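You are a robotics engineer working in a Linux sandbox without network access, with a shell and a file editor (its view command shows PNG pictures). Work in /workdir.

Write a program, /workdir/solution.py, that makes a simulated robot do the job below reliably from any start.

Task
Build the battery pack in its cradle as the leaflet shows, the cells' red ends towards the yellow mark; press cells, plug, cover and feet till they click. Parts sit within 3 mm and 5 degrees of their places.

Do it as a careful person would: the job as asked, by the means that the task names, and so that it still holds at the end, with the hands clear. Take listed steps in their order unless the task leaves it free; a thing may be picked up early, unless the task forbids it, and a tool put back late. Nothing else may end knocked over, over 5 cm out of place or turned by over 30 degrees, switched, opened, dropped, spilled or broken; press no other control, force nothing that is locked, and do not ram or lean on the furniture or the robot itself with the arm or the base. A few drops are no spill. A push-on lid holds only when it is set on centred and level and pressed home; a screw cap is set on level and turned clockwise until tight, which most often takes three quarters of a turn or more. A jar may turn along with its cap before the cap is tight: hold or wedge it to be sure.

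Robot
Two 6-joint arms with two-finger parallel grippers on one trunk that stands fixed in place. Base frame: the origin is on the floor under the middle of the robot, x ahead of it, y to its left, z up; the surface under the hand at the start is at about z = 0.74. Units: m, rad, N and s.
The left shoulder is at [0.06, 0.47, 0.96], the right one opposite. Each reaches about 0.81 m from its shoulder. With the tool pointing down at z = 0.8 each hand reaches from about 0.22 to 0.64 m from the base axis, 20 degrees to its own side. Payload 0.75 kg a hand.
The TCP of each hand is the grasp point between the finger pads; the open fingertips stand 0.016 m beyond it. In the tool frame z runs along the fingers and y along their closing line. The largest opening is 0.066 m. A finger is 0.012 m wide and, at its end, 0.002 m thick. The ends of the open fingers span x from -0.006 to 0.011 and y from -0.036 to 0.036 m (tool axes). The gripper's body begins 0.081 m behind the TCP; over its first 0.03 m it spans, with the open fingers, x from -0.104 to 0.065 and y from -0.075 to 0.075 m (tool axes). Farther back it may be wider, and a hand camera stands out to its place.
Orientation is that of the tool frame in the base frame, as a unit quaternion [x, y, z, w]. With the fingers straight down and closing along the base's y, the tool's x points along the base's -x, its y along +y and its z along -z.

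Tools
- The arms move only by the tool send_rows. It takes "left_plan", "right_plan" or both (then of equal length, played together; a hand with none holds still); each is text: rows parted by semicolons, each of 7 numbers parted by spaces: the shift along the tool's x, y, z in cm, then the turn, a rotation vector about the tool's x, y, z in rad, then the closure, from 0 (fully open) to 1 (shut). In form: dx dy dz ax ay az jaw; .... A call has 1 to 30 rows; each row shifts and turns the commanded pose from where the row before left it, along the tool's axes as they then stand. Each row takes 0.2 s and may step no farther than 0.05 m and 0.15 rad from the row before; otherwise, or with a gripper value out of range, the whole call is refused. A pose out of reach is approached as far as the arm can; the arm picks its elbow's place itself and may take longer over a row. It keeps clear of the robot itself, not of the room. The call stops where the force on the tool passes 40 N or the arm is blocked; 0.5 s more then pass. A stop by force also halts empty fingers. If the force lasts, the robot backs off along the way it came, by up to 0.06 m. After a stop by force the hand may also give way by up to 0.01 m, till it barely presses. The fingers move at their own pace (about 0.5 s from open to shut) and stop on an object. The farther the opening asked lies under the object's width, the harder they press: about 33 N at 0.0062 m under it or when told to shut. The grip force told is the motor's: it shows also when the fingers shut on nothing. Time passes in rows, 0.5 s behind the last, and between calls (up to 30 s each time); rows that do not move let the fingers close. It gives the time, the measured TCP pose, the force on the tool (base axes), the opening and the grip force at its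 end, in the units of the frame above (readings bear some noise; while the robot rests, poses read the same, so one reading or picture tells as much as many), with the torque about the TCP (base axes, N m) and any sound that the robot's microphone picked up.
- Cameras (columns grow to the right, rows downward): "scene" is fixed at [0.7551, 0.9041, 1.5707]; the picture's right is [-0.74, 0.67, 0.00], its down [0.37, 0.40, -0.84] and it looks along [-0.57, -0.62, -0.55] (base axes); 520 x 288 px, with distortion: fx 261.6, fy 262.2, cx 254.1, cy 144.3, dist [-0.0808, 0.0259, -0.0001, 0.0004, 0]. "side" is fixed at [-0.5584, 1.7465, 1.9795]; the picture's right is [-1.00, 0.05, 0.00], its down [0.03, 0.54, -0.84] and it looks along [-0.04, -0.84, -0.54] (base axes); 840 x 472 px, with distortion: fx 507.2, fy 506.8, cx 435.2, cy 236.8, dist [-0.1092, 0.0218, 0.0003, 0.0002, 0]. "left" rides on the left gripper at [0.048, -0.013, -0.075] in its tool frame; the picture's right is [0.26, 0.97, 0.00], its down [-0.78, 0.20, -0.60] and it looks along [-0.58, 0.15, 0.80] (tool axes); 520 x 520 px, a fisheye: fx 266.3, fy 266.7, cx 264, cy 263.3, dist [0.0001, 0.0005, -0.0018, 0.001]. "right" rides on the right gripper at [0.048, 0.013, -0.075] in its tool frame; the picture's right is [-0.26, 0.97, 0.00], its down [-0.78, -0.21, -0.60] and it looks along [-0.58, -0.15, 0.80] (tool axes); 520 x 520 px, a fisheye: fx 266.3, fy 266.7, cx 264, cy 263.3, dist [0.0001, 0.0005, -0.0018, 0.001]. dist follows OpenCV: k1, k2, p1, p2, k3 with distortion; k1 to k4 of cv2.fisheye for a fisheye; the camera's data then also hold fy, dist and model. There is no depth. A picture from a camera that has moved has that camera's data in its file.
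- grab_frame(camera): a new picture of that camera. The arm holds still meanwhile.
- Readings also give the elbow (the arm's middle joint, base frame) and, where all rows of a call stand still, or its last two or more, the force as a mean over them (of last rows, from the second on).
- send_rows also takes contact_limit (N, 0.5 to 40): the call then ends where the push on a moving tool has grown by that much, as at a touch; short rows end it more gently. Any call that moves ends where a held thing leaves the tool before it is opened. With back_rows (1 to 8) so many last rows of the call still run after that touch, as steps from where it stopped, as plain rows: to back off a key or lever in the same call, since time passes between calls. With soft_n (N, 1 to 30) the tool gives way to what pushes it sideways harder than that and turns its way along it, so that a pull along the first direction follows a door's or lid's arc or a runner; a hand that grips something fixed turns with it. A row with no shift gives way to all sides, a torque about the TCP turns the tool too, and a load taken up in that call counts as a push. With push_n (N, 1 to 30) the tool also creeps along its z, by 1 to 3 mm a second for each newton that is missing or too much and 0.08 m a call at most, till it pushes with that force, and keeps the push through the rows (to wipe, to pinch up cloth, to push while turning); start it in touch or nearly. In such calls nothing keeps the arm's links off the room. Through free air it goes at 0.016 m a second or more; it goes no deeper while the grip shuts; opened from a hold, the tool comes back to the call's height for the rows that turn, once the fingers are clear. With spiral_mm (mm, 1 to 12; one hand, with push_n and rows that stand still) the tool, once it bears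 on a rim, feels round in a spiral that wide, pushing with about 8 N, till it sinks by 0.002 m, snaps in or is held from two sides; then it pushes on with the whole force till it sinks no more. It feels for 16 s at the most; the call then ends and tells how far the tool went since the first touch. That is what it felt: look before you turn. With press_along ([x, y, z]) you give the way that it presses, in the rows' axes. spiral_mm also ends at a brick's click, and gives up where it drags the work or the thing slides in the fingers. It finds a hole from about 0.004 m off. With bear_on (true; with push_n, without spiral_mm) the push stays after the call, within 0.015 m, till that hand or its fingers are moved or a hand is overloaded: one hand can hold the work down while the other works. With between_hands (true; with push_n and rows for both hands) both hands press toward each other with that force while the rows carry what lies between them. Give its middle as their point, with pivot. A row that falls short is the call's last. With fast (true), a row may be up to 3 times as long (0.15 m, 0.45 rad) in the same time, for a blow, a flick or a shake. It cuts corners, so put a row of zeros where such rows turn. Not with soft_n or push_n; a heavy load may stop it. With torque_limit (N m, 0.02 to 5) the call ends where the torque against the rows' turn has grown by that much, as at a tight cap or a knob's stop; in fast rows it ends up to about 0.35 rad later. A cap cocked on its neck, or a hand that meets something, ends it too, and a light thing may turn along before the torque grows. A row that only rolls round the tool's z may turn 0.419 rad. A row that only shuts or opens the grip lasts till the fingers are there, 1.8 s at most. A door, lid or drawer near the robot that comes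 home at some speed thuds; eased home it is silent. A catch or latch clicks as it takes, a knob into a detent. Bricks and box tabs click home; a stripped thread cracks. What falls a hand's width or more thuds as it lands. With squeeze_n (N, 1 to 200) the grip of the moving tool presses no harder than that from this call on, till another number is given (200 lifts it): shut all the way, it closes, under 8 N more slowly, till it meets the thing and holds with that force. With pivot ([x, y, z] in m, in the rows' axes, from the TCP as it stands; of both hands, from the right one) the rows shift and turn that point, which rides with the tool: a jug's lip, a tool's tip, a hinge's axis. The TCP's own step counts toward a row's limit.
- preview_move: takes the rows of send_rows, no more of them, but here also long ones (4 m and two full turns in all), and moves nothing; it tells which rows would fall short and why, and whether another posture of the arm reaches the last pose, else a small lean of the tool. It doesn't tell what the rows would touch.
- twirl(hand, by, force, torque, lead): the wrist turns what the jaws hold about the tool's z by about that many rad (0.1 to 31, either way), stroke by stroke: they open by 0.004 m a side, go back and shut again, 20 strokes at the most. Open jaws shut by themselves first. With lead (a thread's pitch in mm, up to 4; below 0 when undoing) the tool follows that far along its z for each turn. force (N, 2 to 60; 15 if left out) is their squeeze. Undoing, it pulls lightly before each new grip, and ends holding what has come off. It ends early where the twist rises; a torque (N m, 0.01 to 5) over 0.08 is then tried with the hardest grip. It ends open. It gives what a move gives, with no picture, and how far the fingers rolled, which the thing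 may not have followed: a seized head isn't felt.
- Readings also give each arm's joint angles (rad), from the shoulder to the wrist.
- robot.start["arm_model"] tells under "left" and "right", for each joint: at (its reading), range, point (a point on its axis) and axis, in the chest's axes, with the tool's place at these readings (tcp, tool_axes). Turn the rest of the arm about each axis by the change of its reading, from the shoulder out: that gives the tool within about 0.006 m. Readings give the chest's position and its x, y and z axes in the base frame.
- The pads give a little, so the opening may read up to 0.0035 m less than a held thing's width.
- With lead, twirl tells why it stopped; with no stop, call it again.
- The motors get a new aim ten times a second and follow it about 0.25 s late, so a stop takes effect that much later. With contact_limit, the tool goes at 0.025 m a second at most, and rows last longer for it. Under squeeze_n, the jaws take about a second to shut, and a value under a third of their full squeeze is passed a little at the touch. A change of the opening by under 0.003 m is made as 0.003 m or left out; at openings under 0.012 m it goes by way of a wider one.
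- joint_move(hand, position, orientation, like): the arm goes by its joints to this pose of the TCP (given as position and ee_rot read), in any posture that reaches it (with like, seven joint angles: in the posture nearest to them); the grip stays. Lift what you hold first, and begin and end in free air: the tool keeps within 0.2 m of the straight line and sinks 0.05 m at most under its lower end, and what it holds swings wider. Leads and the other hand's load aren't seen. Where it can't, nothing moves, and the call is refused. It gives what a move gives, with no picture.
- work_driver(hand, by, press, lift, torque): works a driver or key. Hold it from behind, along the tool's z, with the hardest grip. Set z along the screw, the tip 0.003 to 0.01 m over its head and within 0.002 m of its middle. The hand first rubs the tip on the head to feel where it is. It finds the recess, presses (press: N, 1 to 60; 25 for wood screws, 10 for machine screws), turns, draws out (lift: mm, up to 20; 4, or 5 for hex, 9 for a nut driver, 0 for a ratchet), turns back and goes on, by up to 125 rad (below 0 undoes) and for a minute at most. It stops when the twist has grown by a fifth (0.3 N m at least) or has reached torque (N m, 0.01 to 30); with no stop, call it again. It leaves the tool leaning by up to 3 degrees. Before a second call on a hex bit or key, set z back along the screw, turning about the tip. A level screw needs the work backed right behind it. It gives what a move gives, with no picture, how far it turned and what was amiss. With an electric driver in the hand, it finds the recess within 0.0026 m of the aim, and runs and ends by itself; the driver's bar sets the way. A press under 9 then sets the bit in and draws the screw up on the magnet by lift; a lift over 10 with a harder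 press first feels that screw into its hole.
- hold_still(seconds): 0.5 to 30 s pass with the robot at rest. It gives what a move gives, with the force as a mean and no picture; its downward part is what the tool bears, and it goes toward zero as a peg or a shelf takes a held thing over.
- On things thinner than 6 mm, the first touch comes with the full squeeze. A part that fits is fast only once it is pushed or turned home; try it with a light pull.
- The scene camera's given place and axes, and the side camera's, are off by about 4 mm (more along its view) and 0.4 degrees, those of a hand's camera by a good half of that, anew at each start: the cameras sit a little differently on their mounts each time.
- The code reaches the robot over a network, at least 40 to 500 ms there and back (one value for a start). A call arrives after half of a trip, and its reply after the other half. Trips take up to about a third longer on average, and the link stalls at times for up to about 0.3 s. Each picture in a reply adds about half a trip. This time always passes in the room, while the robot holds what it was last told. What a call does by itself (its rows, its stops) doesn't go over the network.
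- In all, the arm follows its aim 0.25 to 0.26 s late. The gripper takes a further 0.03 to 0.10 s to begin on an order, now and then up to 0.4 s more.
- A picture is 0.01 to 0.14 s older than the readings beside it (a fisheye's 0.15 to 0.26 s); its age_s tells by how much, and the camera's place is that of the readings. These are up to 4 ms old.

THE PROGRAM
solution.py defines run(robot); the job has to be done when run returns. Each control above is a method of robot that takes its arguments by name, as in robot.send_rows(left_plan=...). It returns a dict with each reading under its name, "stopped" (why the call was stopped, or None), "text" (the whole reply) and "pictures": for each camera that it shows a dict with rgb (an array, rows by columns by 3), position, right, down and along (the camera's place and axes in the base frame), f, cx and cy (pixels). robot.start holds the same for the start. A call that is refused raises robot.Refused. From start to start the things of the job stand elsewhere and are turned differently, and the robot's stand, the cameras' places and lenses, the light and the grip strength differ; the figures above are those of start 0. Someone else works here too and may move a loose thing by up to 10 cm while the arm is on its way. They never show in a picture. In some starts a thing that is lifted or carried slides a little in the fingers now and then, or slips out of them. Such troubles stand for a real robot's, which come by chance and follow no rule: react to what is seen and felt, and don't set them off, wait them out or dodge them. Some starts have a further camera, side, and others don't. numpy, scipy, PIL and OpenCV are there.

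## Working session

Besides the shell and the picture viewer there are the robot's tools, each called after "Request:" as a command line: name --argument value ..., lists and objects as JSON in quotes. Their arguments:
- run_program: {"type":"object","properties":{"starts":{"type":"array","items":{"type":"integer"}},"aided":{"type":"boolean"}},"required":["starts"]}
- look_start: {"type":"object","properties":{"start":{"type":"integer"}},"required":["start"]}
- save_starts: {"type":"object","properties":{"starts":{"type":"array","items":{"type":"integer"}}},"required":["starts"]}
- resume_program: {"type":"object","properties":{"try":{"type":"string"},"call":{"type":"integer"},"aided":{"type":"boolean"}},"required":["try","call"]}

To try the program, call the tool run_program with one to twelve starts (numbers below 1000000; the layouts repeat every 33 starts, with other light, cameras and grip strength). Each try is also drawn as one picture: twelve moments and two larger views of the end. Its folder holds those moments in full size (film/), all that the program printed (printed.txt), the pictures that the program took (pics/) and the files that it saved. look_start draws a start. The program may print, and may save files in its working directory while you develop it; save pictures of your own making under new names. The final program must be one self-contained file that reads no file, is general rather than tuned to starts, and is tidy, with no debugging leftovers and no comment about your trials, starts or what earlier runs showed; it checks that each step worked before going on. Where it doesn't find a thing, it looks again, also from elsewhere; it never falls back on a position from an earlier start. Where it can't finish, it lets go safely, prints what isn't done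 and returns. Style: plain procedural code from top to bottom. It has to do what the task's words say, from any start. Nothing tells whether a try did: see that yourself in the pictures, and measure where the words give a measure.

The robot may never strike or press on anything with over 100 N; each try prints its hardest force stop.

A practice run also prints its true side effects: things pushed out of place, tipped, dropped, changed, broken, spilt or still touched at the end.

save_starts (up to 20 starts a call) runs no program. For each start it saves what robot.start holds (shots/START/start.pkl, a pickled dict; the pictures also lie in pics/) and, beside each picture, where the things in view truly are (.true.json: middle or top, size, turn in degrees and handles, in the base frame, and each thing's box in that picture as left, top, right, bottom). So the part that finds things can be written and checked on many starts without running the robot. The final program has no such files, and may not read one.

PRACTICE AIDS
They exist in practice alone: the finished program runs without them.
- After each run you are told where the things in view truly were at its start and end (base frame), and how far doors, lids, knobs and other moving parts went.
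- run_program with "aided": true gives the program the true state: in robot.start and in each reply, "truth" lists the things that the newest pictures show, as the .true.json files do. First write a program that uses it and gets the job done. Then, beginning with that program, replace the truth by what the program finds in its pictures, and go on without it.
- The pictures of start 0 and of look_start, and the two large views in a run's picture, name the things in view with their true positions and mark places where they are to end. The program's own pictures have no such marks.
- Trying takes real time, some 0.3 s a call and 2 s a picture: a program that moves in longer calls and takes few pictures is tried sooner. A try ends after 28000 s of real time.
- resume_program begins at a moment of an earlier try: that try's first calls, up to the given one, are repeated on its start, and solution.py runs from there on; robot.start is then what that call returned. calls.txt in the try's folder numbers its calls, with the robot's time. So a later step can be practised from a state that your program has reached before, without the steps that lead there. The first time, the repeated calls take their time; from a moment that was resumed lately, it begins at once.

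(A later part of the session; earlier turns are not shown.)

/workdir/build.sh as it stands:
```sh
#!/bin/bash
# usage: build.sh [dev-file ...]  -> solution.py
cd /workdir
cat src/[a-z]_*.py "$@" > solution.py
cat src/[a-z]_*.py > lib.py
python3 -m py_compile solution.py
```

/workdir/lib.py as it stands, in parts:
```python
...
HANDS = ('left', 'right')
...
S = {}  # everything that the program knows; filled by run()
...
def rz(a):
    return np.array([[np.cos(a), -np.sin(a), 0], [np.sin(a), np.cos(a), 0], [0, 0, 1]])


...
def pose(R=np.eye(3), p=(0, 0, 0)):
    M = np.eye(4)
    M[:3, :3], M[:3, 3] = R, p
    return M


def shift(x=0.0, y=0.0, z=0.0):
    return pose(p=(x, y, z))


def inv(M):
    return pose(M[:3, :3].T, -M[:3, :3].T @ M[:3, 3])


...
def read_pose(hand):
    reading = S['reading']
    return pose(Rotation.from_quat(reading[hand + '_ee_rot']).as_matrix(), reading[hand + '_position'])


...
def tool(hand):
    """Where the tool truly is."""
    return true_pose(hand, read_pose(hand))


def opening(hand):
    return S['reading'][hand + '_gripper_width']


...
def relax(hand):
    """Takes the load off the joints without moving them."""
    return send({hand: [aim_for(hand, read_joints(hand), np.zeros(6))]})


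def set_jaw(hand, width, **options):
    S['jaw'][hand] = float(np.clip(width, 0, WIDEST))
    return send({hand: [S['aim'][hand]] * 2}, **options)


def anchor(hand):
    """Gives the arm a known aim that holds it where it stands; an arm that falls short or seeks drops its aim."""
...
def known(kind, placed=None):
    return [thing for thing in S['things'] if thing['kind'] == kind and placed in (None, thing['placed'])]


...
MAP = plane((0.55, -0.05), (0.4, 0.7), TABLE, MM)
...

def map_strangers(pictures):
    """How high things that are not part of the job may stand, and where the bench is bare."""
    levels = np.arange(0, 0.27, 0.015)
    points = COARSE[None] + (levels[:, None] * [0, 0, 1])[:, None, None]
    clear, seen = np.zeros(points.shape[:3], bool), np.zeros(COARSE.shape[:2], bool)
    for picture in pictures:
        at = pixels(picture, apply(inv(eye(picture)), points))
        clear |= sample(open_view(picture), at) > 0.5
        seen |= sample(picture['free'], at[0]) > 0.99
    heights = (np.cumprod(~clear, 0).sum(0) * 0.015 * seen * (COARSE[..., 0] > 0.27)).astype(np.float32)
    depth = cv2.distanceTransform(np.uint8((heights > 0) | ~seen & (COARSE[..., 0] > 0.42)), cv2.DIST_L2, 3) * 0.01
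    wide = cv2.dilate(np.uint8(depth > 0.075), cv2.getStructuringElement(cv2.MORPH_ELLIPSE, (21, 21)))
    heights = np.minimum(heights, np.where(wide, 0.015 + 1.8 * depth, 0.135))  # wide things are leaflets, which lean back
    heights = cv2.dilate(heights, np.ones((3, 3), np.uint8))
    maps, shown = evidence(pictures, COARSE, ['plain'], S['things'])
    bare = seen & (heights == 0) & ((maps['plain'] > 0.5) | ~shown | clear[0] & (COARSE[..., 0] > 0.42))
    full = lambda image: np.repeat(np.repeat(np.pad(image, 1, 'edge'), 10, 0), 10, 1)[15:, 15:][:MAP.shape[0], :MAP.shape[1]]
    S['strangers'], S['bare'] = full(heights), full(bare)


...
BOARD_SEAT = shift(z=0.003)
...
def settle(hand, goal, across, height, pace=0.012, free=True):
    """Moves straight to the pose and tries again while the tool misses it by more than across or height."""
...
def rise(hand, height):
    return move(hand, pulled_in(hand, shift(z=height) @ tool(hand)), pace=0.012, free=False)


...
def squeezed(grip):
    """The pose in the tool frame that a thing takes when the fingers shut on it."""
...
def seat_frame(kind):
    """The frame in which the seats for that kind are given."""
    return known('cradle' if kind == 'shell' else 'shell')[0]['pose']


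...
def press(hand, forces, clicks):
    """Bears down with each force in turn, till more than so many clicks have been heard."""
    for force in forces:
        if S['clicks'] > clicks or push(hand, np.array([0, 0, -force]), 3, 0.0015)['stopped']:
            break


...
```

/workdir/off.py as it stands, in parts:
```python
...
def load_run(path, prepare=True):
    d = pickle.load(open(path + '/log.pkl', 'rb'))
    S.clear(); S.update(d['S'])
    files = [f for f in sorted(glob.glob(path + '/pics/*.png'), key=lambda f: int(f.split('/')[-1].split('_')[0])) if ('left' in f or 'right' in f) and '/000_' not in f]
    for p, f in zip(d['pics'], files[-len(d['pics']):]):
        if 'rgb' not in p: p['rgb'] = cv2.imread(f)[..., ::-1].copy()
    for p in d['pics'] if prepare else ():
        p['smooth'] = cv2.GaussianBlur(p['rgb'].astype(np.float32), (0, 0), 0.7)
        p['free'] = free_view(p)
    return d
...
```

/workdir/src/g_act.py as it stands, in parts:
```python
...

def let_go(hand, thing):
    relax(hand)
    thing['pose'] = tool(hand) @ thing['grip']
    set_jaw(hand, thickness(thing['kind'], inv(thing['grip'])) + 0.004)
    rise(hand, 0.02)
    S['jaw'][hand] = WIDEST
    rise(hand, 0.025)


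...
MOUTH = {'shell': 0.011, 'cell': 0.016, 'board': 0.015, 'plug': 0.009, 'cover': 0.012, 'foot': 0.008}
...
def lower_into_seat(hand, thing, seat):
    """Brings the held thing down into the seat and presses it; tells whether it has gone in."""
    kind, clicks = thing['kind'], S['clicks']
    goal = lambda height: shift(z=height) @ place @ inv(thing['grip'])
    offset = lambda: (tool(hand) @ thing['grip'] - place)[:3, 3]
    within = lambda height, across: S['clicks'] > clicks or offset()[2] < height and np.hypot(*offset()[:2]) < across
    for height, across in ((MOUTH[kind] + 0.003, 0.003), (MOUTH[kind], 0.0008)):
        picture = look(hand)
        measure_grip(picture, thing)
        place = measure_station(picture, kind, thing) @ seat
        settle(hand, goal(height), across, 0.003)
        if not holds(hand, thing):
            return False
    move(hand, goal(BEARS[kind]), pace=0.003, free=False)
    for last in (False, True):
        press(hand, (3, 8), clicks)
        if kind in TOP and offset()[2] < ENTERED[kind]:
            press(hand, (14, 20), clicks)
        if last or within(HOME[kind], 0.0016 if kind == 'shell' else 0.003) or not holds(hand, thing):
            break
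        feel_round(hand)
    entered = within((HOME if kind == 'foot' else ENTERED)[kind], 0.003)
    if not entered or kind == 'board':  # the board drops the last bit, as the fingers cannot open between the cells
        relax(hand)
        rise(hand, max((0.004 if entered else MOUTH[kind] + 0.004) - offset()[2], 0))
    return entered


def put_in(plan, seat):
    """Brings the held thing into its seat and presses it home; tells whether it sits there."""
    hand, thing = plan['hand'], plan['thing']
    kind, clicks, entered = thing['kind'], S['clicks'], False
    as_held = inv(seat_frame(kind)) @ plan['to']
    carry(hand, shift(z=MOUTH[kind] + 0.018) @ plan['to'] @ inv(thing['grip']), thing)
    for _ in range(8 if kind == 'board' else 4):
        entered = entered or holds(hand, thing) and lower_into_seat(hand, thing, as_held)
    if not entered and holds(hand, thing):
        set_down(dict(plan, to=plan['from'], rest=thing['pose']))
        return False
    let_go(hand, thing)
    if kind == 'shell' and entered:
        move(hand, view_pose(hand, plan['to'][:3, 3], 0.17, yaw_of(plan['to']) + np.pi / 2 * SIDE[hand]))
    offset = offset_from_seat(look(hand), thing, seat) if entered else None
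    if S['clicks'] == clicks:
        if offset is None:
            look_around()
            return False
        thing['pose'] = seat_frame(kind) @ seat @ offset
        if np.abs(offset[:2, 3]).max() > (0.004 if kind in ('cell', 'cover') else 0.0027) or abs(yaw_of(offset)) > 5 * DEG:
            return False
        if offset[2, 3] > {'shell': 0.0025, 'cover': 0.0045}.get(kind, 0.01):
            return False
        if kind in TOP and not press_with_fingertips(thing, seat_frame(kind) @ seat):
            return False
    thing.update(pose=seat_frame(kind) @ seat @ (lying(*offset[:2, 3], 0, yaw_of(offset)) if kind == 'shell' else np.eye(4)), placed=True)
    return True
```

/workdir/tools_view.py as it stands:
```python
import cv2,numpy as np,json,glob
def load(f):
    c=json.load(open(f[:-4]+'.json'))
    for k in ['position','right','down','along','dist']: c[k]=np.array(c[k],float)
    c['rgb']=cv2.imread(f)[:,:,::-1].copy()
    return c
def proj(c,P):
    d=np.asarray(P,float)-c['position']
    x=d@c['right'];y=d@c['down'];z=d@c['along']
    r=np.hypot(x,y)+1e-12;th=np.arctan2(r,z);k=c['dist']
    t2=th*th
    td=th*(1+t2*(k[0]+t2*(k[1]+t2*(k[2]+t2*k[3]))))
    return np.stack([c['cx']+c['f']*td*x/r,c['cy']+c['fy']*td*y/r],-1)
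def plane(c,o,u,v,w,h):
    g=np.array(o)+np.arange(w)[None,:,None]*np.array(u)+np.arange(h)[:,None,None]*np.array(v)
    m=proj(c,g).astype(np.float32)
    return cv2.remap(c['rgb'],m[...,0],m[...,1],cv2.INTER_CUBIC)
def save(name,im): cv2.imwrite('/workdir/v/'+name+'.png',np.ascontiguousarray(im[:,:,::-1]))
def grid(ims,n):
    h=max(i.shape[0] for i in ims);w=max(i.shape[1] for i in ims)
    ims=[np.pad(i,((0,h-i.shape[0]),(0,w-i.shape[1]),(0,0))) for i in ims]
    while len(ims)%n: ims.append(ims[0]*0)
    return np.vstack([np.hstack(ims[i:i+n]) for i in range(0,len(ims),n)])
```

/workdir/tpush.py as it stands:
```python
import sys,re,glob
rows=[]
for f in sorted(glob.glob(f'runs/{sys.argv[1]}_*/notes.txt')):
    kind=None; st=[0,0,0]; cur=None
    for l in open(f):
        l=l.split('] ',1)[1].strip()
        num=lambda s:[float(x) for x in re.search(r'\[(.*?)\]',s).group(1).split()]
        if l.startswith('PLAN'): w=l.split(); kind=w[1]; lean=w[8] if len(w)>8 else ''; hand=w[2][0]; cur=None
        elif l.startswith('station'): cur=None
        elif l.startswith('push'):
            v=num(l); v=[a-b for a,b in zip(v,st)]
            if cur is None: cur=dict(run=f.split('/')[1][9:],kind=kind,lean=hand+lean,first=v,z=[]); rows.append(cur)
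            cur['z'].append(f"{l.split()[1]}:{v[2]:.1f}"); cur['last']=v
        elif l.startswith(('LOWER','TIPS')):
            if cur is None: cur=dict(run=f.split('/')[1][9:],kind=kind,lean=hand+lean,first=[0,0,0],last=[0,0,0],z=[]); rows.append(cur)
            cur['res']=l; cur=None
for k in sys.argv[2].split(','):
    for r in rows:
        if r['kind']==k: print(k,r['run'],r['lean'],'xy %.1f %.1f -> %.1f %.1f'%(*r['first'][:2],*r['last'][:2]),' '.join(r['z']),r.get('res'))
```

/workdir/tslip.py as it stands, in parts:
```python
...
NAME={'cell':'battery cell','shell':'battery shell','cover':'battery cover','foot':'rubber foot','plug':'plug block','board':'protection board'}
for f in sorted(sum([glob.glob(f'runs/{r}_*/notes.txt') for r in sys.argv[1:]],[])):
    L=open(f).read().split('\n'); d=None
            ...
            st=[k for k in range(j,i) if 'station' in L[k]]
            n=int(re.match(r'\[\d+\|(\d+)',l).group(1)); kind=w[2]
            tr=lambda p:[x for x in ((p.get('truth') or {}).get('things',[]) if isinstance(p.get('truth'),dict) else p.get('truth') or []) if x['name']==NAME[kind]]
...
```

```bash
cd /workdir && ls bak; grep -h -B6 -A1 "PUT board" runs/017_*/notes.txt | grep -E "push|offset|PUT|STOP" | cut -c1-110 | head -50; grep -h -B1 "PUT board" runs/0{19,21,24}_*/notes.txt | grep offset | cut -c1-90
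```

```text
src_ctx3
src_ctx4
src_ctx5
src_ctx6
[430|73]   push 3 [0.3 0.1 2.5] 4.9
[431|73]   push 8 [0.4 0.5 1.9] 13.6
[436|74]  offset [-0.7  0.9  4.8  3.6  0.1  0.1] 121 0.85
[436|74] PUT board True
[551|72]   push 3 [1.  0.2 1. ] 12.8
[552|72]   push 8 [1.4 0.9 1. ] 17.3
[559|73]  offset [ 0.9 -1.   1.9 -2.3  0.2  0. ] 126 0.89
[559|73] PUT board True
[470|73]   push 3 [ 0.5 -0.   0.7] 2.5
[471|73]   push 8 [0.5 0.1 0.3] 11.6
[476|74]  offset [ 0.4 -1.   1.1 -3.3  0.4  0.1] 136 0.96
[476|74] PUT board True
[664|102]   push 3 [-1.2  0.2  0.1] 5.7
[666|102]   push 8 [-1.5  0.5 -0.2] 12.5
[672|103]  offset [-1.  -1.1  1.2 -4.1 -0.1 -0. ] 137 0.96
[672|103] PUT board True
[481|74]   push 3 [0.4 1.  4.7] 11.5
[483|74]   push 8 [-0.7  0.4  0.4] 14.6
[488|75]  offset [-0.6 -1.7 -0.8 -4.6  0.2  0.1] 139 0.98
[488|75] PUT board True
[710|97]  offset [-0.2 -2.4 -0.1 -7.1  1.   0. ] 137 0.96
[710|97] PUT board True
[478|72]   push 3 [1.7 1.8 8.7] 8.0
[480|72]   push 8 [0.9 1.  4.3] 11.0
[486|73]  offset [ 0.5  1.3  5.   3.6 -0.6 -0. ] 135 0.95
[486|73] PUT board True
[638|82]  offset [-1.1 -0.8  0.3 -3.  -0.4 -0. ] 117 0.96
[695|94]  offset [ 0.2  0.8  1.4  2.5 -0.5  0. ] 141 0.99
[511|83]  offset [-1.  -1.4  0.6 -4.6 -0.   0.1] 125 0.88
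[571|95]  offset [-1.  -1.3  1.9 -3.5  0.4 -0.1] 135 0.95
[507|91]  offset [ 0.7 -2.4  1.9 -4.1 -1.   0.2] 129 0.91
[555|79]  offset [ 0.8 -1.3  0.1 -5.5  1.3 -0.2] 139 0.98
[566|88]  offset [ 0.2 -1.3  4.1 -3.7 -0.7 -0. ] 131 0.92
[527|79]  offset [-0.7 -0.4  5.7 -3.3 -1.5  0.1] 133 0.94
[550|78]  offset [ 3.9  1.1  7.8  5.1 -2.2  0.9] 69 0.49
[594|84]  offset [-0.6  1.   4.5  2.9 -0.9 -0.1] 133 0.94
[535|85]  offset [-0.7 -0.2  4.3  1.2  0.7  0. ] 136 0.96
[599|79]  offset [ 1.  -0.2  7.3 -3.3 -0.4  0.1] 130 0.92
[484|85]  offset [ 0.4 -1.2  4.1 -2.4 -1.6  0.1] 134 0.94
[613|99]  offset [ 1.9 -1.1  9.3 -3.   0.2 -0.8] 135 0.95
[640|105]  offset [-0.6  0.5  4.6  2.7  3.3  0.2] 134 0.94
[586|90]  offset [ 0.1 -0.1  6.8  1.2  0.4 -0. ] 134 0.94
[682|80]  offset [ 1.1  0.7  4.8  1.9 -0.4 -0.1] 137 0.96
[619|89]  offset [-0.6 -1.7  0.  -3.  -0.2  0. ] 134 0.94
[554|74]  offset [-2.3  0.8 -0.   1.  -0.2 -0. ] 140 0.99
[386|69]  offset [-0.6  0.7  0.   2.5 -0.5  0. ] 142 1.00
[585|89]  offset [ 0.6 -1.1 -0.  -2.3  0.1  0.2] 128 0.90
[469|80]  offset [ 0.7  1.6 -0.   3.   0.2 -0. ] 135 0.95
[475|74]  offset [-0.7  0.1  0.  -0.4  0.  -0.1] 137 0.96
[812|121]  offset [-0.4  1.1 -0.   2.1  0.   0.5] 117 0.82
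```

```bash
cd /workdir && cat > mkstate.py <<'E'
"""./py mkstate.py run pic : writes dev/state.py, which restores S as it was at that picture"""
from off import *
import sys, base64, zlib
d=pickle.load(open(sys.argv[1]+'/log.pkl','rb')); St=d['S']
keep={k:St[k] for k in ('offsets','mount','band','cradle','strangers','bare')}
keep['strangers']=keep['strangers'][::10,::10].copy(); keep['bare']=keep['bare'][::10,::10].copy()
keep['things']=d['pics'][int(sys.argv[2])]['things']
open('dev/state.py','w').write(f'''
import base64, zlib, pickle
def restore(robot):
    S.clear()
    S.update(robot=robot, reading=dict(robot.start), sightings={{}}, failed=[], clicks=0, slipped=False, goal={{}}, marks={{}})
    S.update(pickle.loads(zlib.decompress(base64.b64decode({base64.b64encode(zlib.compress(pickle.dumps(keep)))!r}))))
    for k in ('strangers', 'bare'): S[k] = np.repeat(np.repeat(S[k], 10, 0), 10, 1)[:MAP.shape[0], :MAP.shape[1]]
    S['aim'] = {{hand: read_pose(hand) for hand in HANDS}}
    S['jaw'] = {{hand: 0.0 if S['reading'][hand + '_grasp_force'] > 10 else opening(hand) for hand in HANDS}}
    for hand in HANDS: anchor(hand)
''')
E
./py mkstate.py runs/024_start29 94; cat > dev/boardtest.py <<'E'
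def run(robot):
    np.set_printoptions(precision=1, suppress=True)
    restore(robot); hand = 'left'
    board, = known('board'); seat = seat_frame('board') @ BOARD_SEAT
    def truth():
        t = robot.grab_frame(camera='left').get('truth') or []
        return [([int(round(1000 * v)) for v in x['centre']], x['tilt']) for x in (t['things'] if isinstance(t, dict) else t) if 'protection' in x['name']]
    off = lambda: ((tool(hand) @ board['grip'] - seat)[:3, 3] * 1000).round(1).tolist()
    home = tool(hand)
    for i in range(14):
        press(hand, (3, 8), S['clicks'])
        a = off(), truth()
        S['jaw'][hand] = (0.0125, 0.006)[i % 2]
        rise(hand, 0.005)
        b = off(), round(opening(hand) * 1000, 1), truth()
        rise(hand, 0.02)
        c = truth()
        print(i, a, '|', b, '|', c)
        if not c or abs(c[0][0][2] - 758) > 1: break
        set_jaw(hand, 0.007)
        settle(hand, shift(z=0.01) @ home, 0.001, 0.003)
        settle(hand, shift(z=0.0005) @ home, 0.003, 0.0013, 0.006, False)
        set_jaw(hand, 0)
        board['grip'] = squeezed(inv(tool(hand)) @ (seat if seat[:3, 0] @ (home @ board['grip'])[:3, 0] > 0 else seat @ pose(rz(np.pi))))
E
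./build.sh dev/state.py dev/boardtest.py
```

```text
(no output)
```

Request:
resume_program --try "024_start29" --call 352 --aided true

```text
start 29: the program ran to its end; ended at 535 s after 9 calls; force stops 0; side effects: pack cell is still touched; picture: runs/027_start29/film.png
truly, at the start (base frame, m): battery shell middle [0.476, 0.268, 0.747], turned -27.0 degrees; protection board middle [0.392, 0.05, 0.753], turned -90.0 degrees; battery cell middle [0.435, -0.058, 0.749], turned -104.0 degrees; battery cell middle [0.559, 0.097, 0.749], turned 118.0 degrees; battery cell middle [0.479, 0.103, 0.755], turned 100.0 degrees; battery cell middle [0.325, 0.073, 0.755], turned -143.0 degrees; battery cell middle [0.426, -0.329, 0.749], turned 141.0 degrees; battery cell middle [0.326, -0.134, 0.749], turned -167.0 degrees; plug block middle [0.563, -0.008, 0.748], turned -48.0 degrees; battery cover middle [0.467, -0.165, 0.75], turned -13.0 degrees; rubber foot middle [0.669, -0.25, 0.746], turned 59.0 degrees; rubber foot middle [0.429, -0.249, 0.746], turned -157.0 degrees; cell holder middle [0.353, 0.05, 0.745], turned -90.0 degrees; laptop drive middle [0.492, 0.425, 0.795], turned -125.0 degrees; dusty fan middle [0.447, -0.42, 0.746], turned -78.0 degrees; drive holder middle [0.492, 0.425, 0.753], turned -125.0 degrees
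truly, at the end (base frame, m): battery shell middle [0.491, 0.051, 0.757], turned -90.0 degrees; protection board middle [0.49, 0.06, 0.762], turned -90.0 degrees; battery cell middle [0.476, 0.06, 0.761], turned -91.0 degrees; battery cell middle [0.476, 0.13, 0.761], turned -91.0 degrees; battery cell middle [0.505, 0.06, 0.765], turned -89.0 degrees; battery cell middle [0.504, 0.13, 0.764], turned -90.0 degrees; battery cell middle [0.505, -0.01, 0.765], turned -90.0 degrees; battery cell middle [0.476, -0.01, 0.76], turned -89.0 degrees; plug block middle [0.563, -0.008, 0.748], turned -48.0 degrees; battery cover middle [0.467, -0.165, 0.75], turned -13.0 degrees; rubber foot middle [0.429, -0.249, 0.746], turned -157.0 degrees; cell holder middle [0.353, 0.051, 0.745], turned -90.0 degrees; leaflet middle [0.737, 0.035, 0.873], turned -83.0 degrees; dusty fan middle [0.447, -0.42, 0.746], turned -78.0 degrees; thumb nut middle [0.49, -0.548, 0.781], turned -90.0 degrees; clamp bar middle [0.49, -0.578, 0.777], turned -90.0 degrees
0 ([1.3, -1.1, 0.4], [([493, 58, 758], 0)]) | ([1.5, -0.6, 2.2], 11.0, [([493, 58, 758], 0)]) | [([490, 60, 762], 14)]
```

```bash
cd /workdir && python3 - <<'E'
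p='src/g_act.py'; s=open(p).read()
s=s.replace('''def let_go(hand, thing):
    relax(hand)
''','''def let_go(hand, thing):
    if thing['kind'] != 'board':
        relax(hand)
''')
old=s[s.index("    if not entered or kind == 'board':"):s.index("def put_in(")]
new='''    if entered and kind == 'board':  # it drops the last bit in its guides, as the fingers cannot open between the cells
        relax(hand)
        settle(hand, goal(0.0058), 0.003, 0.0016, free=False)
        entered = 0.003 < offset()[2] < 0.0085
    if not entered:
        relax(hand)
        rise(hand, max(MOUTH[kind] + 0.004 - offset()[2], 0))
    return entered


'''
s=s.replace(old,new)
open(p,'w').write(s)
p='dev/boardtest.py'; s=open(p).read()
old=s[s.index("        S['jaw'][hand] = (0.0125"):s.index("        rise(hand, 0.02)")]
s=s.replace(old,'''        relax(hand)
        settle(hand, shift(z=0.0058) @ (seat if seat[:3, 0] @ (home @ board['grip'])[:3, 0] > 0 else seat @ pose(rz(np.pi))) @ inv(board['grip']), 0.003, 0.0016, free=False)
        a = a, off(), truth()
        set_jaw(hand, 0.006)
        b = off(), round(opening(hand) * 1000, 1), truth()
''')
s=s.replace("set_jaw(hand, 0.007)","set_jaw(hand, 0.005)")
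open(p,'w').write(s)
E
./build.sh dev/state.py dev/boardtest.py
```

```text
(no output)
```

Request:
resume_program --try "024_start29" --call 352 --aided true

```text
start 29: the program ran to its end; ended at 777 s after 268 calls; force stops 0; side effects: pack board is still touched; picture: runs/028_start29/film.png
truly, at the start (base frame, m): battery shell middle [0.476, 0.268, 0.747], turned -27.0 degrees; protection board middle [0.392, 0.05, 0.753], turned -90.0 degrees; battery cell middle [0.435, -0.058, 0.749], turned -104.0 degrees; battery cell middle [0.559, 0.097, 0.749], turned 118.0 degrees; battery cell middle [0.479, 0.103, 0.755], turned 100.0 degrees; battery cell middle [0.325, 0.073, 0.755], turned -143.0 degrees; battery cell middle [0.426, -0.329, 0.749], turned 141.0 degrees; battery cell middle [0.326, -0.134, 0.749], turned -167.0 degrees; plug block middle [0.563, -0.008, 0.748], turned -48.0 degrees; battery cover middle [0.467, -0.165, 0.75], turned -13.0 degrees; rubber foot middle [0.669, -0.25, 0.746], turned 59.0 degrees; rubber foot middle [0.429, -0.249, 0.746], turned -157.0 degrees; cell holder middle [0.353, 0.05, 0.745], turned -90.0 degrees; laptop drive middle [0.492, 0.425, 0.795], turned -125.0 degrees; dusty fan middle [0.447, -0.42, 0.746], turned -78.0 degrees; drive holder middle [0.492, 0.425, 0.753], turned -125.0 degrees
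truly, at the end (base frame, m): battery shell middle [0.492, 0.05, 0.753], turned -90.0 degrees; protection board middle [0.493, 0.06, 0.758], turned -90.0 degrees; battery cell middle [0.477, 0.059, 0.758], turned -91.0 degrees; battery cell middle [0.478, 0.129, 0.759], turned -91.0 degrees; battery cell middle [0.507, 0.059, 0.758], turned -90.0 degrees; battery cell middle [0.507, 0.129, 0.758], turned -91.0 degrees; battery cell middle [0.506, -0.011, 0.759], turned -90.0 degrees; battery cell middle [0.477, -0.011, 0.758], turned -90.0 degrees; plug block middle [0.563, -0.008, 0.748], turned -48.0 degrees; battery cover middle [0.467, -0.165, 0.75], turned -13.0 degrees; rubber foot middle [0.429, -0.249, 0.746], turned -157.0 degrees; cell holder middle [0.353, 0.051, 0.745], turned -90.0 degrees; leaflet middle [0.737, 0.035, 0.873], turned -83.0 degrees; dusty fan middle [0.447, -0.42, 0.746], turned -78.0 degrees; thumb nut middle [0.49, -0.548, 0.781], turned -90.0 degrees; clamp bar middle [0.49, -0.578, 0.777], turned -90.0 degrees
0 (([1.3, -1.1, 0.4], [([493, 58, 758], 0)]), [-1.0, 0.6, 1.1], [([491, 60, 758], 0)]) | ([-1.4, 1.3, -0.4], 6.9, [([491, 60, 758], 0)]) | [([491, 60, 758], 0)]
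1 (([-0.1, -0.4, -0.6], [([492, 59, 758], 0)]), [-0.9, 0.5, 4.5], [([492, 60, 763], 0)]) | ([-0.9, 0.4, 4.2], 6.9, [([492, 60, 758], 0)]) | [([492, 60, 758], 0)]
2 (([-1.1, -0.3, -0.6], [([491, 59, 758], 0)]), [-1.5, 0.1, 6.1], [([491, 60, 764], 0)]) | ([-0.9, -0.3, 6.8], 6.9, [([491, 60, 758], 0)]) | [([491, 60, 758], 0)]
3 (([2.0, -0.5, -0.8], [([493, 59, 758], 6)]), [2.0, -1.5, 9.9], [([493, 59, 758], 6)]) | ([2.3, -1.2, 9.9], 6.0, [([493, 59, 758], 6)]) | [([493, 59, 758], 6)]
4 (([0.6, -0.3, -0.4], [([493, 58, 758], 1)]), [0.3, 0.3, 7.0], [([493, 59, 765], 0)]) | ([3.7, 0.3, 11.7], 6.9, [([493, 58, 758], 0)]) | [([493, 58, 758], 0)]
5 (([-0.4, -0.7, -0.6], [([492, 58, 758], 5)]), [-0.3, 0.6, 4.7], [([493, 59, 761], 2)]) | ([0.2, 0.1, 4.9], 5.3, [([493, 59, 758], 0)]) | [([493, 59, 758], 0)]
6 (([-0.7, -0.2, -0.9], [([492, 58, 758], 1)]), [-0.5, 0.2, 5.9], [([492, 59, 761], 3)]) | ([0.4, -0.2, 6.7], 6.9, [([492, 59, 758], 0)]) | [([492, 59, 758], 0)]
7 (([0.8, -0.1, -0.5], [([493, 58, 758], 1)]), [0.3, 0.1, 5.5], [([493, 58, 764], 1)]) | ([1.9, -0.2, 6.3], 6.9, [([493, 58, 758], 0)]) | [([493, 58, 758], 0)]
8 (([0.6, -0.5, -0.6], [([493, 58, 758], 0)]), [-0.8, 0.8, 5.8], [([492, 59, 764], 1)]) | ([-1.0, 1.4, 5.5], 6.9, [([492, 59, 758], 0)]) | [([492, 59, 758], 0)]
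9 (([-0.5, -0.5, -0.7], [([492, 59, 758], 0)]), [-1.1, -0.4, 4.6], [([492, 59, 763], 0)]) | ([-0.9, -0.5, 4.9], 6.9, [([492, 59, 758], 0)]) | [([492, 59, 758], 0)]
10 (([2.2, -0.1, -0.4], [([493, 58, 758], 7)]), [0.1, 0.3, 6.7], [([493, 58, 758], 6)]) | ([-1.1, 1.2, 6.5], 6.0, [([493, 58, 758], 6)]) | [([493, 58, 758], 6)]
11 (([0.4, -0.1, -0.5], [([493, 58, 758], 0)]), [-0.7, 1.1, 4.8], [([492, 59, 763], 0)]) | ([-0.6, 1.2, 4.7], 6.9, [([492, 59, 758], 0)]) | [([492, 59, 758], 0)]
12 (([2.3, -0.2, -0.5], [([493, 59, 758], 5)]), [1.2, -2.0, 10.1], [([492, 59, 758], 0)]) | ([1.7, -1.5, 10.2], 6.0, [([492, 59, 758], 0)]) | [([492, 59, 758], 0)]
13 (([0.5, -0.9, -1.1], [([493, 58, 758], 0)]), [-1.4, 1.1, 1.6], [([492, 60, 760], 1)]) | ([-1.0, 0.7, 2.1], 6.9, [([492, 60, 758], 0)]) | [([492, 60, 758], 0)]
```

```bash
cd /workdir && sed -i 's/        entered = 0.003 < offset()\[2\] < 0.0085/        entered = offset()[2] < 0.0085/' src/g_act.py && cat > t2.py <<'E'
from off import *
import re
for f in sorted(sum([glob.glob(f'runs/{r}_*/notes.txt') for r in ('017','019','021','024')],[])):
    L=[l for l in open(f) if 'PUT board True' in l]
    if not L: continue
    n=int(re.match(r'\[\d+\|(\d+)',L[0]).group(1)); d=pickle.load(open(f.replace('notes.txt','log.pkl'),'rb'))
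    tr=lambda p:[x['tilt'] for x in ((p.get('truth') or {}).get('things',[]) if isinstance(p.get('truth'),dict) else p.get('truth') or []) if x['name']=='protection board']
    seq=[t for p in d['pics'][n:] for t in tr(p)]
    print(f.split('/')[1][:3],f.split('/')[1][9:],[a for a,b in zip(seq,[None]+seq) if a!=b],end=' | ')
E
./py t2.py
```

```text
017 1 [0] | 017 2 [0] | 017 4 [0] | 017 5 [0] | 017 6 [0, 2, 0] | 017 8 [0] | 017 9 [0] | 019 0 [0] | 019 11 [0] | 019 12 [0] | 019 14 [0] | 019 15 [5, 6, 0] | 019 8 [0] | 021 35 [0] | 021 40 [0] | 021 43 [0, 6] | 021 49 [0, 6, 0] | 021 53 [0] | 021 54 [0] | 021 60 [0] | 021 63 [0] | 024 24 [0] | 024 25 [0] | 024 26 [0] | 024 28 [0] | 024 31 [0] | 024 34 [0] | 024 36 [5, 7, 0] | 
```

```bash
cd /workdir && python3 tpush.py 024 shell,plug,cover,foot | grep -v "^[a-z]* 23 " | cut -c1-150; python3 tpush.py 024 cell,board | grep -v "^[a-z]* 23 " | grep -E "spiral|TIPS|False" | cut -c1-150; grep -H FELT runs/024_*/notes.txt | cut -c9-200
```

```text
shell 24 l29 xy 1.5 0.9 -> 1.0 1.8 3:0.4 8:0.3 spiral:0.0 3:-0.2 8:-0.0 LOWER True clicks 0
shell 25 l18 xy 1.3 -0.1 -> 0.5 -0.1 3:2.0 8:2.0 spiral:0.6 3:0.5 8:0.6 LOWER True clicks 0
shell 26 l0 xy 1.9 2.8 -> 0.8 1.3 3:4.9 8:2.1 spiral:0.5 3:-0.3 8:-0.6 LOWER True clicks 0
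shell 28 l0 xy 0.8 0.9 -> 1.0 1.1 3:2.0 8:0.1 LOWER True clicks 0
shell 29 l11 xy -0.1 0.1 -> -0.1 -0.1 3:0.9 8:0.9 LOWER True clicks 0
shell 31 l18 xy 0.9 0.6 -> 0.9 0.7 3:-0.1 8:-0.2 LOWER True clicks 0
shell 34 l6 xy 1.1 1.0 -> 1.2 1.1 3:0.4 8:0.4 LOWER True clicks 0
shell 36 r36 xy -2.3 2.4 -> 0.1 -9.3 3:6.1 8:5.6 spiral:2.7 3:2.0 8:1.7 LOWER False clicks 0
shell 36 r36 xy -1.9 1.2 -> -0.6 -6.6 3:6.0 8:5.3 spiral:2.7 3:2.5 8:2.1 LOWER False clicks 0
shell 36 r36 xy -1.1 0.6 -> -0.7 -1.1 3:5.2 8:4.5 spiral:0.3 3:0.2 8:0.1 LOWER True clicks 0
plug 24 r11 xy -0.7 1.3 -> 0.6 -0.5 3:6.3 8:6.4 spiral:2.4 3:1.4 8:1.1 14:0.3 LOWER True clicks 1
plug 25 r0 xy -0.5 -0.5 -> -2.0 0.7 3:6.8 8:6.8 spiral:0.9 LOWER True clicks 1
plug 26 r18 xy -0.8 2.1 -> 0.8 0.5 3:6.1 8:5.9 spiral:1.3 LOWER True clicks 1
plug 28 r18 xy -1.3 1.9 -> -0.9 1.2 3:5.5 8:1.0 14:-0.3 LOWER True clicks 1
plug 31 r0 xy -0.4 1.5 -> -0.2 1.5 3:1.7 8:0.5 LOWER True clicks 1
plug 34 r6 xy 0.4 -0.6 -> 0.6 -0.4 3:1.0 8:-0.2 LOWER True clicks 1
plug 36 r0 xy -2.2 3.8 -> -3.3 8.7 3:6.7 8:6.3 spiral:7.6 3:6.5 8:6.2 LOWER False clicks 0
plug 36 r0 xy -1.0 1.3 -> 3.0 -1.7 3:5.9 8:5.7 spiral:0.8 LOWER True clicks 1
cover 24 r29 xy -0.7 1.0 -> -2.0 2.1 3:6.4 8:6.5 spiral:3.9 3:3.9 8:4.0 LOWER False clicks 0
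cover 24 r29 xy -2.0 1.6 -> -2.0 2.6 3:6.4 8:6.4 spiral:5.2 3:4.4 8:4.3 LOWER False clicks 0
cover 24 r29 xy -2.7 -0.7 -> -2.1 -1.4 3:2.4 8:2.0 14:2.0 20:1.1 LOWER True clicks 1
cover 25 r11 xy -0.1 -1.3 -> -0.1 -1.4 3:0.9 8:0.7 14:-0.2 LOWER True clicks 1
cover 26 r36 xy -0.4 1.0 -> -0.8 -0.7 3:6.3 8:6.2 spiral:2.7 3:0.6 8:-0.4 14:-0.5 20:-0.8 LOWER True clicks 0
cover 26 r36 xy 3.1 0.6 -> 3.0 0.4 4:17.4 10:15.9 TIPS True
cover 28 r29 xy -0.9 -1.1 -> -0.7 -0.1 3:6.6 8:6.5 spiral:4.9 3:1.7 8:1.1 14:0.6 20:0.6 LOWER True clicks 0
cover 28 r29 xy 6.3 2.2 -> 6.5 2.3 4:18.0 10:16.8 TIPS True
cover 31 r0 xy 0.4 0.8 -> 0.5 0.7 3:2.2 8:0.6 LOWER True clicks 1
cover 34 r29 xy -1.5 0.1 -> -1.1 -0.4 3:1.8 8:0.4 LOWER True clicks 1
cover 36 r6 xy -2.3 2.7 -> 3.2 -1.0 3:9.5 8:6.4 spiral:1.4 LOWER True clicks 1
foot 24 r18 xy -0.7 -0.6 -> -0.5 -1.1 3:2.3 8:1.2 LOWER True clicks 1
foot 24 l11 xy 0.7 -0.9 -> 1.2 -0.6 3:1.9 8:1.6 14:0.5 LOWER True clicks 1
foot 25 r0 xy -0.0 -0.9 -> -1.1 0.5 3:2.9 8:1.0 14:-0.1 LOWER True clicks 1
foot 25 l29 xy 0.1 2.0 -> -0.9 1.8 3:0.5 8:0.2 14:-0.6 LOWER True clicks 1
foot 26 l0 xy 0.1 -0.6 -> -0.2 -0.2 3:0.6 8:0.3 14:-1.0 LOWER True clicks 1
foot 26 r29 xy -1.7 -0.8 -> -2.0 -1.0 3:0.9 8:0.6 14:-0.5 LOWER True clicks 1
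foot 28 l11 xy 1.6 1.2 -> -1.3 0.1 3:1.6 8:1.1 14:0.8 20:0.1 spiral:4.4 3:0.2 8:-1.0 14:-1.4 20:-1.7 LOWER True clicks 1
foot 28 l29 xy 0.4 1.1 -> 0.3 1.4 3:0.6 8:0.2 14:0.0 20:-0.1 LOWER True clicks 0
foot 28 l29 xy 3.4 -0.3 -> 3.3 -0.1 4:13.7 10:13.2 TIPS True
foot 31 r0 xy 0.0 0.7 -> 0.4 0.7 3:2.4 8:2.2 14:1.2 LOWER True clicks 1
foot 31 r6 xy 0.8 0.3 -> 0.5 0.3 3:3.3 8:2.4 LOWER True clicks 1
foot 34 r11 xy 0.6 -0.4 -> 0.7 -0.4 3:-0.6 8:-1.5 LOWER True clicks 1
foot 34 l24 xy 0.9 -0.6 -> 0.7 -0.2 3:1.8 8:1.4 14:0.4 LOWER True clicks 1
foot 36 r0 xy -2.3 1.5 -> 0.8 -1.8 3:3.2 8:2.8 spiral:3.1 LOWER True clicks 1
foot 36 r29 xy 0.7 0.1 -> 0.4 0.5 3:1.0 8:0.3 LOWER True clicks 1
cell 36 r27 xy 0.1 3.1 -> 1.1 -0.5 3:10.0 8:9.7 spiral:0.5 LOWER True clicks 1
cell 36 r29 xy -0.7 2.6 -> 1.0 0.4 3:9.9 8:9.4 spiral:-0.5 LOWER True clicks 1
board 24 l29 xy 1.6 3.4 -> 0.6 1.1 3:10.3 8:10.5 spiral:-0.7 3:-0.8 8:-1.1 LOWER True clicks 0
board 36 r11 xy -3.9 0.6 -> -7.0 0.5 3:5.8 8:5.5 spiral:9.4 3:5.6 8:5.2 LOWER False clicks 0
_start23/notes.txt:[644|72]   FELT stopped in row 2 (right hand): it sank and bears again, or is held from two sides; the commanded pose is now the measured one
_start23/notes.txt:[847|85]   FELT stopped in row 2 (right hand): it sank and bears again, or is held from two sides; the commanded pose is now the measured one
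_start24/notes.txt:[227|31]   FELT stopped in row 2 (left hand): the force on the tool passed its limit at 40 N (the readings are from after the stop); the commanded pose is now the measured o
_start24/notes.txt:[608|88]   FELT stopped in row 2 (left hand): it sank and bears again, or is held from two sides; the commanded pose is now the measured one
_start24/notes.txt:[767|110]   FELT stopped in row 2 (right hand): it sank and bears again, or is held from two sides; the commanded pose is now the measured one
_start24/notes.txt:[879|123]   FELT stopped in row 2 (right hand): the force on the tool passed its limit at 40 N (the readings are from after the stop); the commanded pose is now the measured
_start25/notes.txt:[248|31]   FELT stopped in row 2 (left hand): the force on the tool passed its limit at 40 N (the readings are from after the stop); the commanded pose is now the measured o
_start25/notes.txt:[710|95]   FELT stopped in row 2 (right hand): it sank and bears again, or is held from two sides; the commanded pose is now the measured one
_start26/notes.txt:[104|16]   FELT stopped in row 2 (left hand): the force on the tool passed its limit at 40 N (the readings are from after the stop); the commanded pose is now the measured o
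_start26/notes.txt:[474|83]   FELT stopped in row 2 (right hand): it sank and bears again, or is held from two sides; the commanded pose is now the measured one
_start26/notes.txt:[530|89]   FELT stopped in row 2 (right hand): it sank and bears again, or is held from two sides; the commanded pose is now the measured one
_start28/notes.txt:[722|109]   FELT stopped in row 2 (right hand): it sank and bears again, or is held from two sides; the commanded pose is now the measured one
_start36/notes.txt:[198|27]   FELT stopped in row 2 (right hand): it sank and bears again, or is held from two sides; the commanded pose is now the measured one
_start36/notes.txt:[226|29]   FELT stopped in row 2 (right hand): it sank and bears again, or is held from two sides; the commanded pose is now the measured one
_start36/notes.txt:[250|31]   FELT stopped in row 2 (right hand): it sank and bears again, or is held from two sides; the commanded pose is now the measured one
_start36/notes.txt:[474|70]   FELT stopped in row 2 (right hand): it sank and bears again, or is held from two sides; the commanded pose is now the measured one
_start36/notes.txt:[741|112]   FELT stopped in row 2 (right hand): it sank and bears again, or is held from two sides; the commanded pose is now the measured one
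_start36/notes.txt:[940|137]   FELT stopped in row 2 (right hand): it sank and bears again, or is held from two sides; the commanded pose is now the measured one
_start36/notes.txt:[988|143]   FELT stopped in row 2 (right hand): it sank and bears again, or is held from two sides; the commanded pose is now the measured one
_start36/notes.txt:[1031|149]   FELT stopped in row 2 (right hand): it sank and bears again, or is held from two sides; the commanded pose is now the measured one
```

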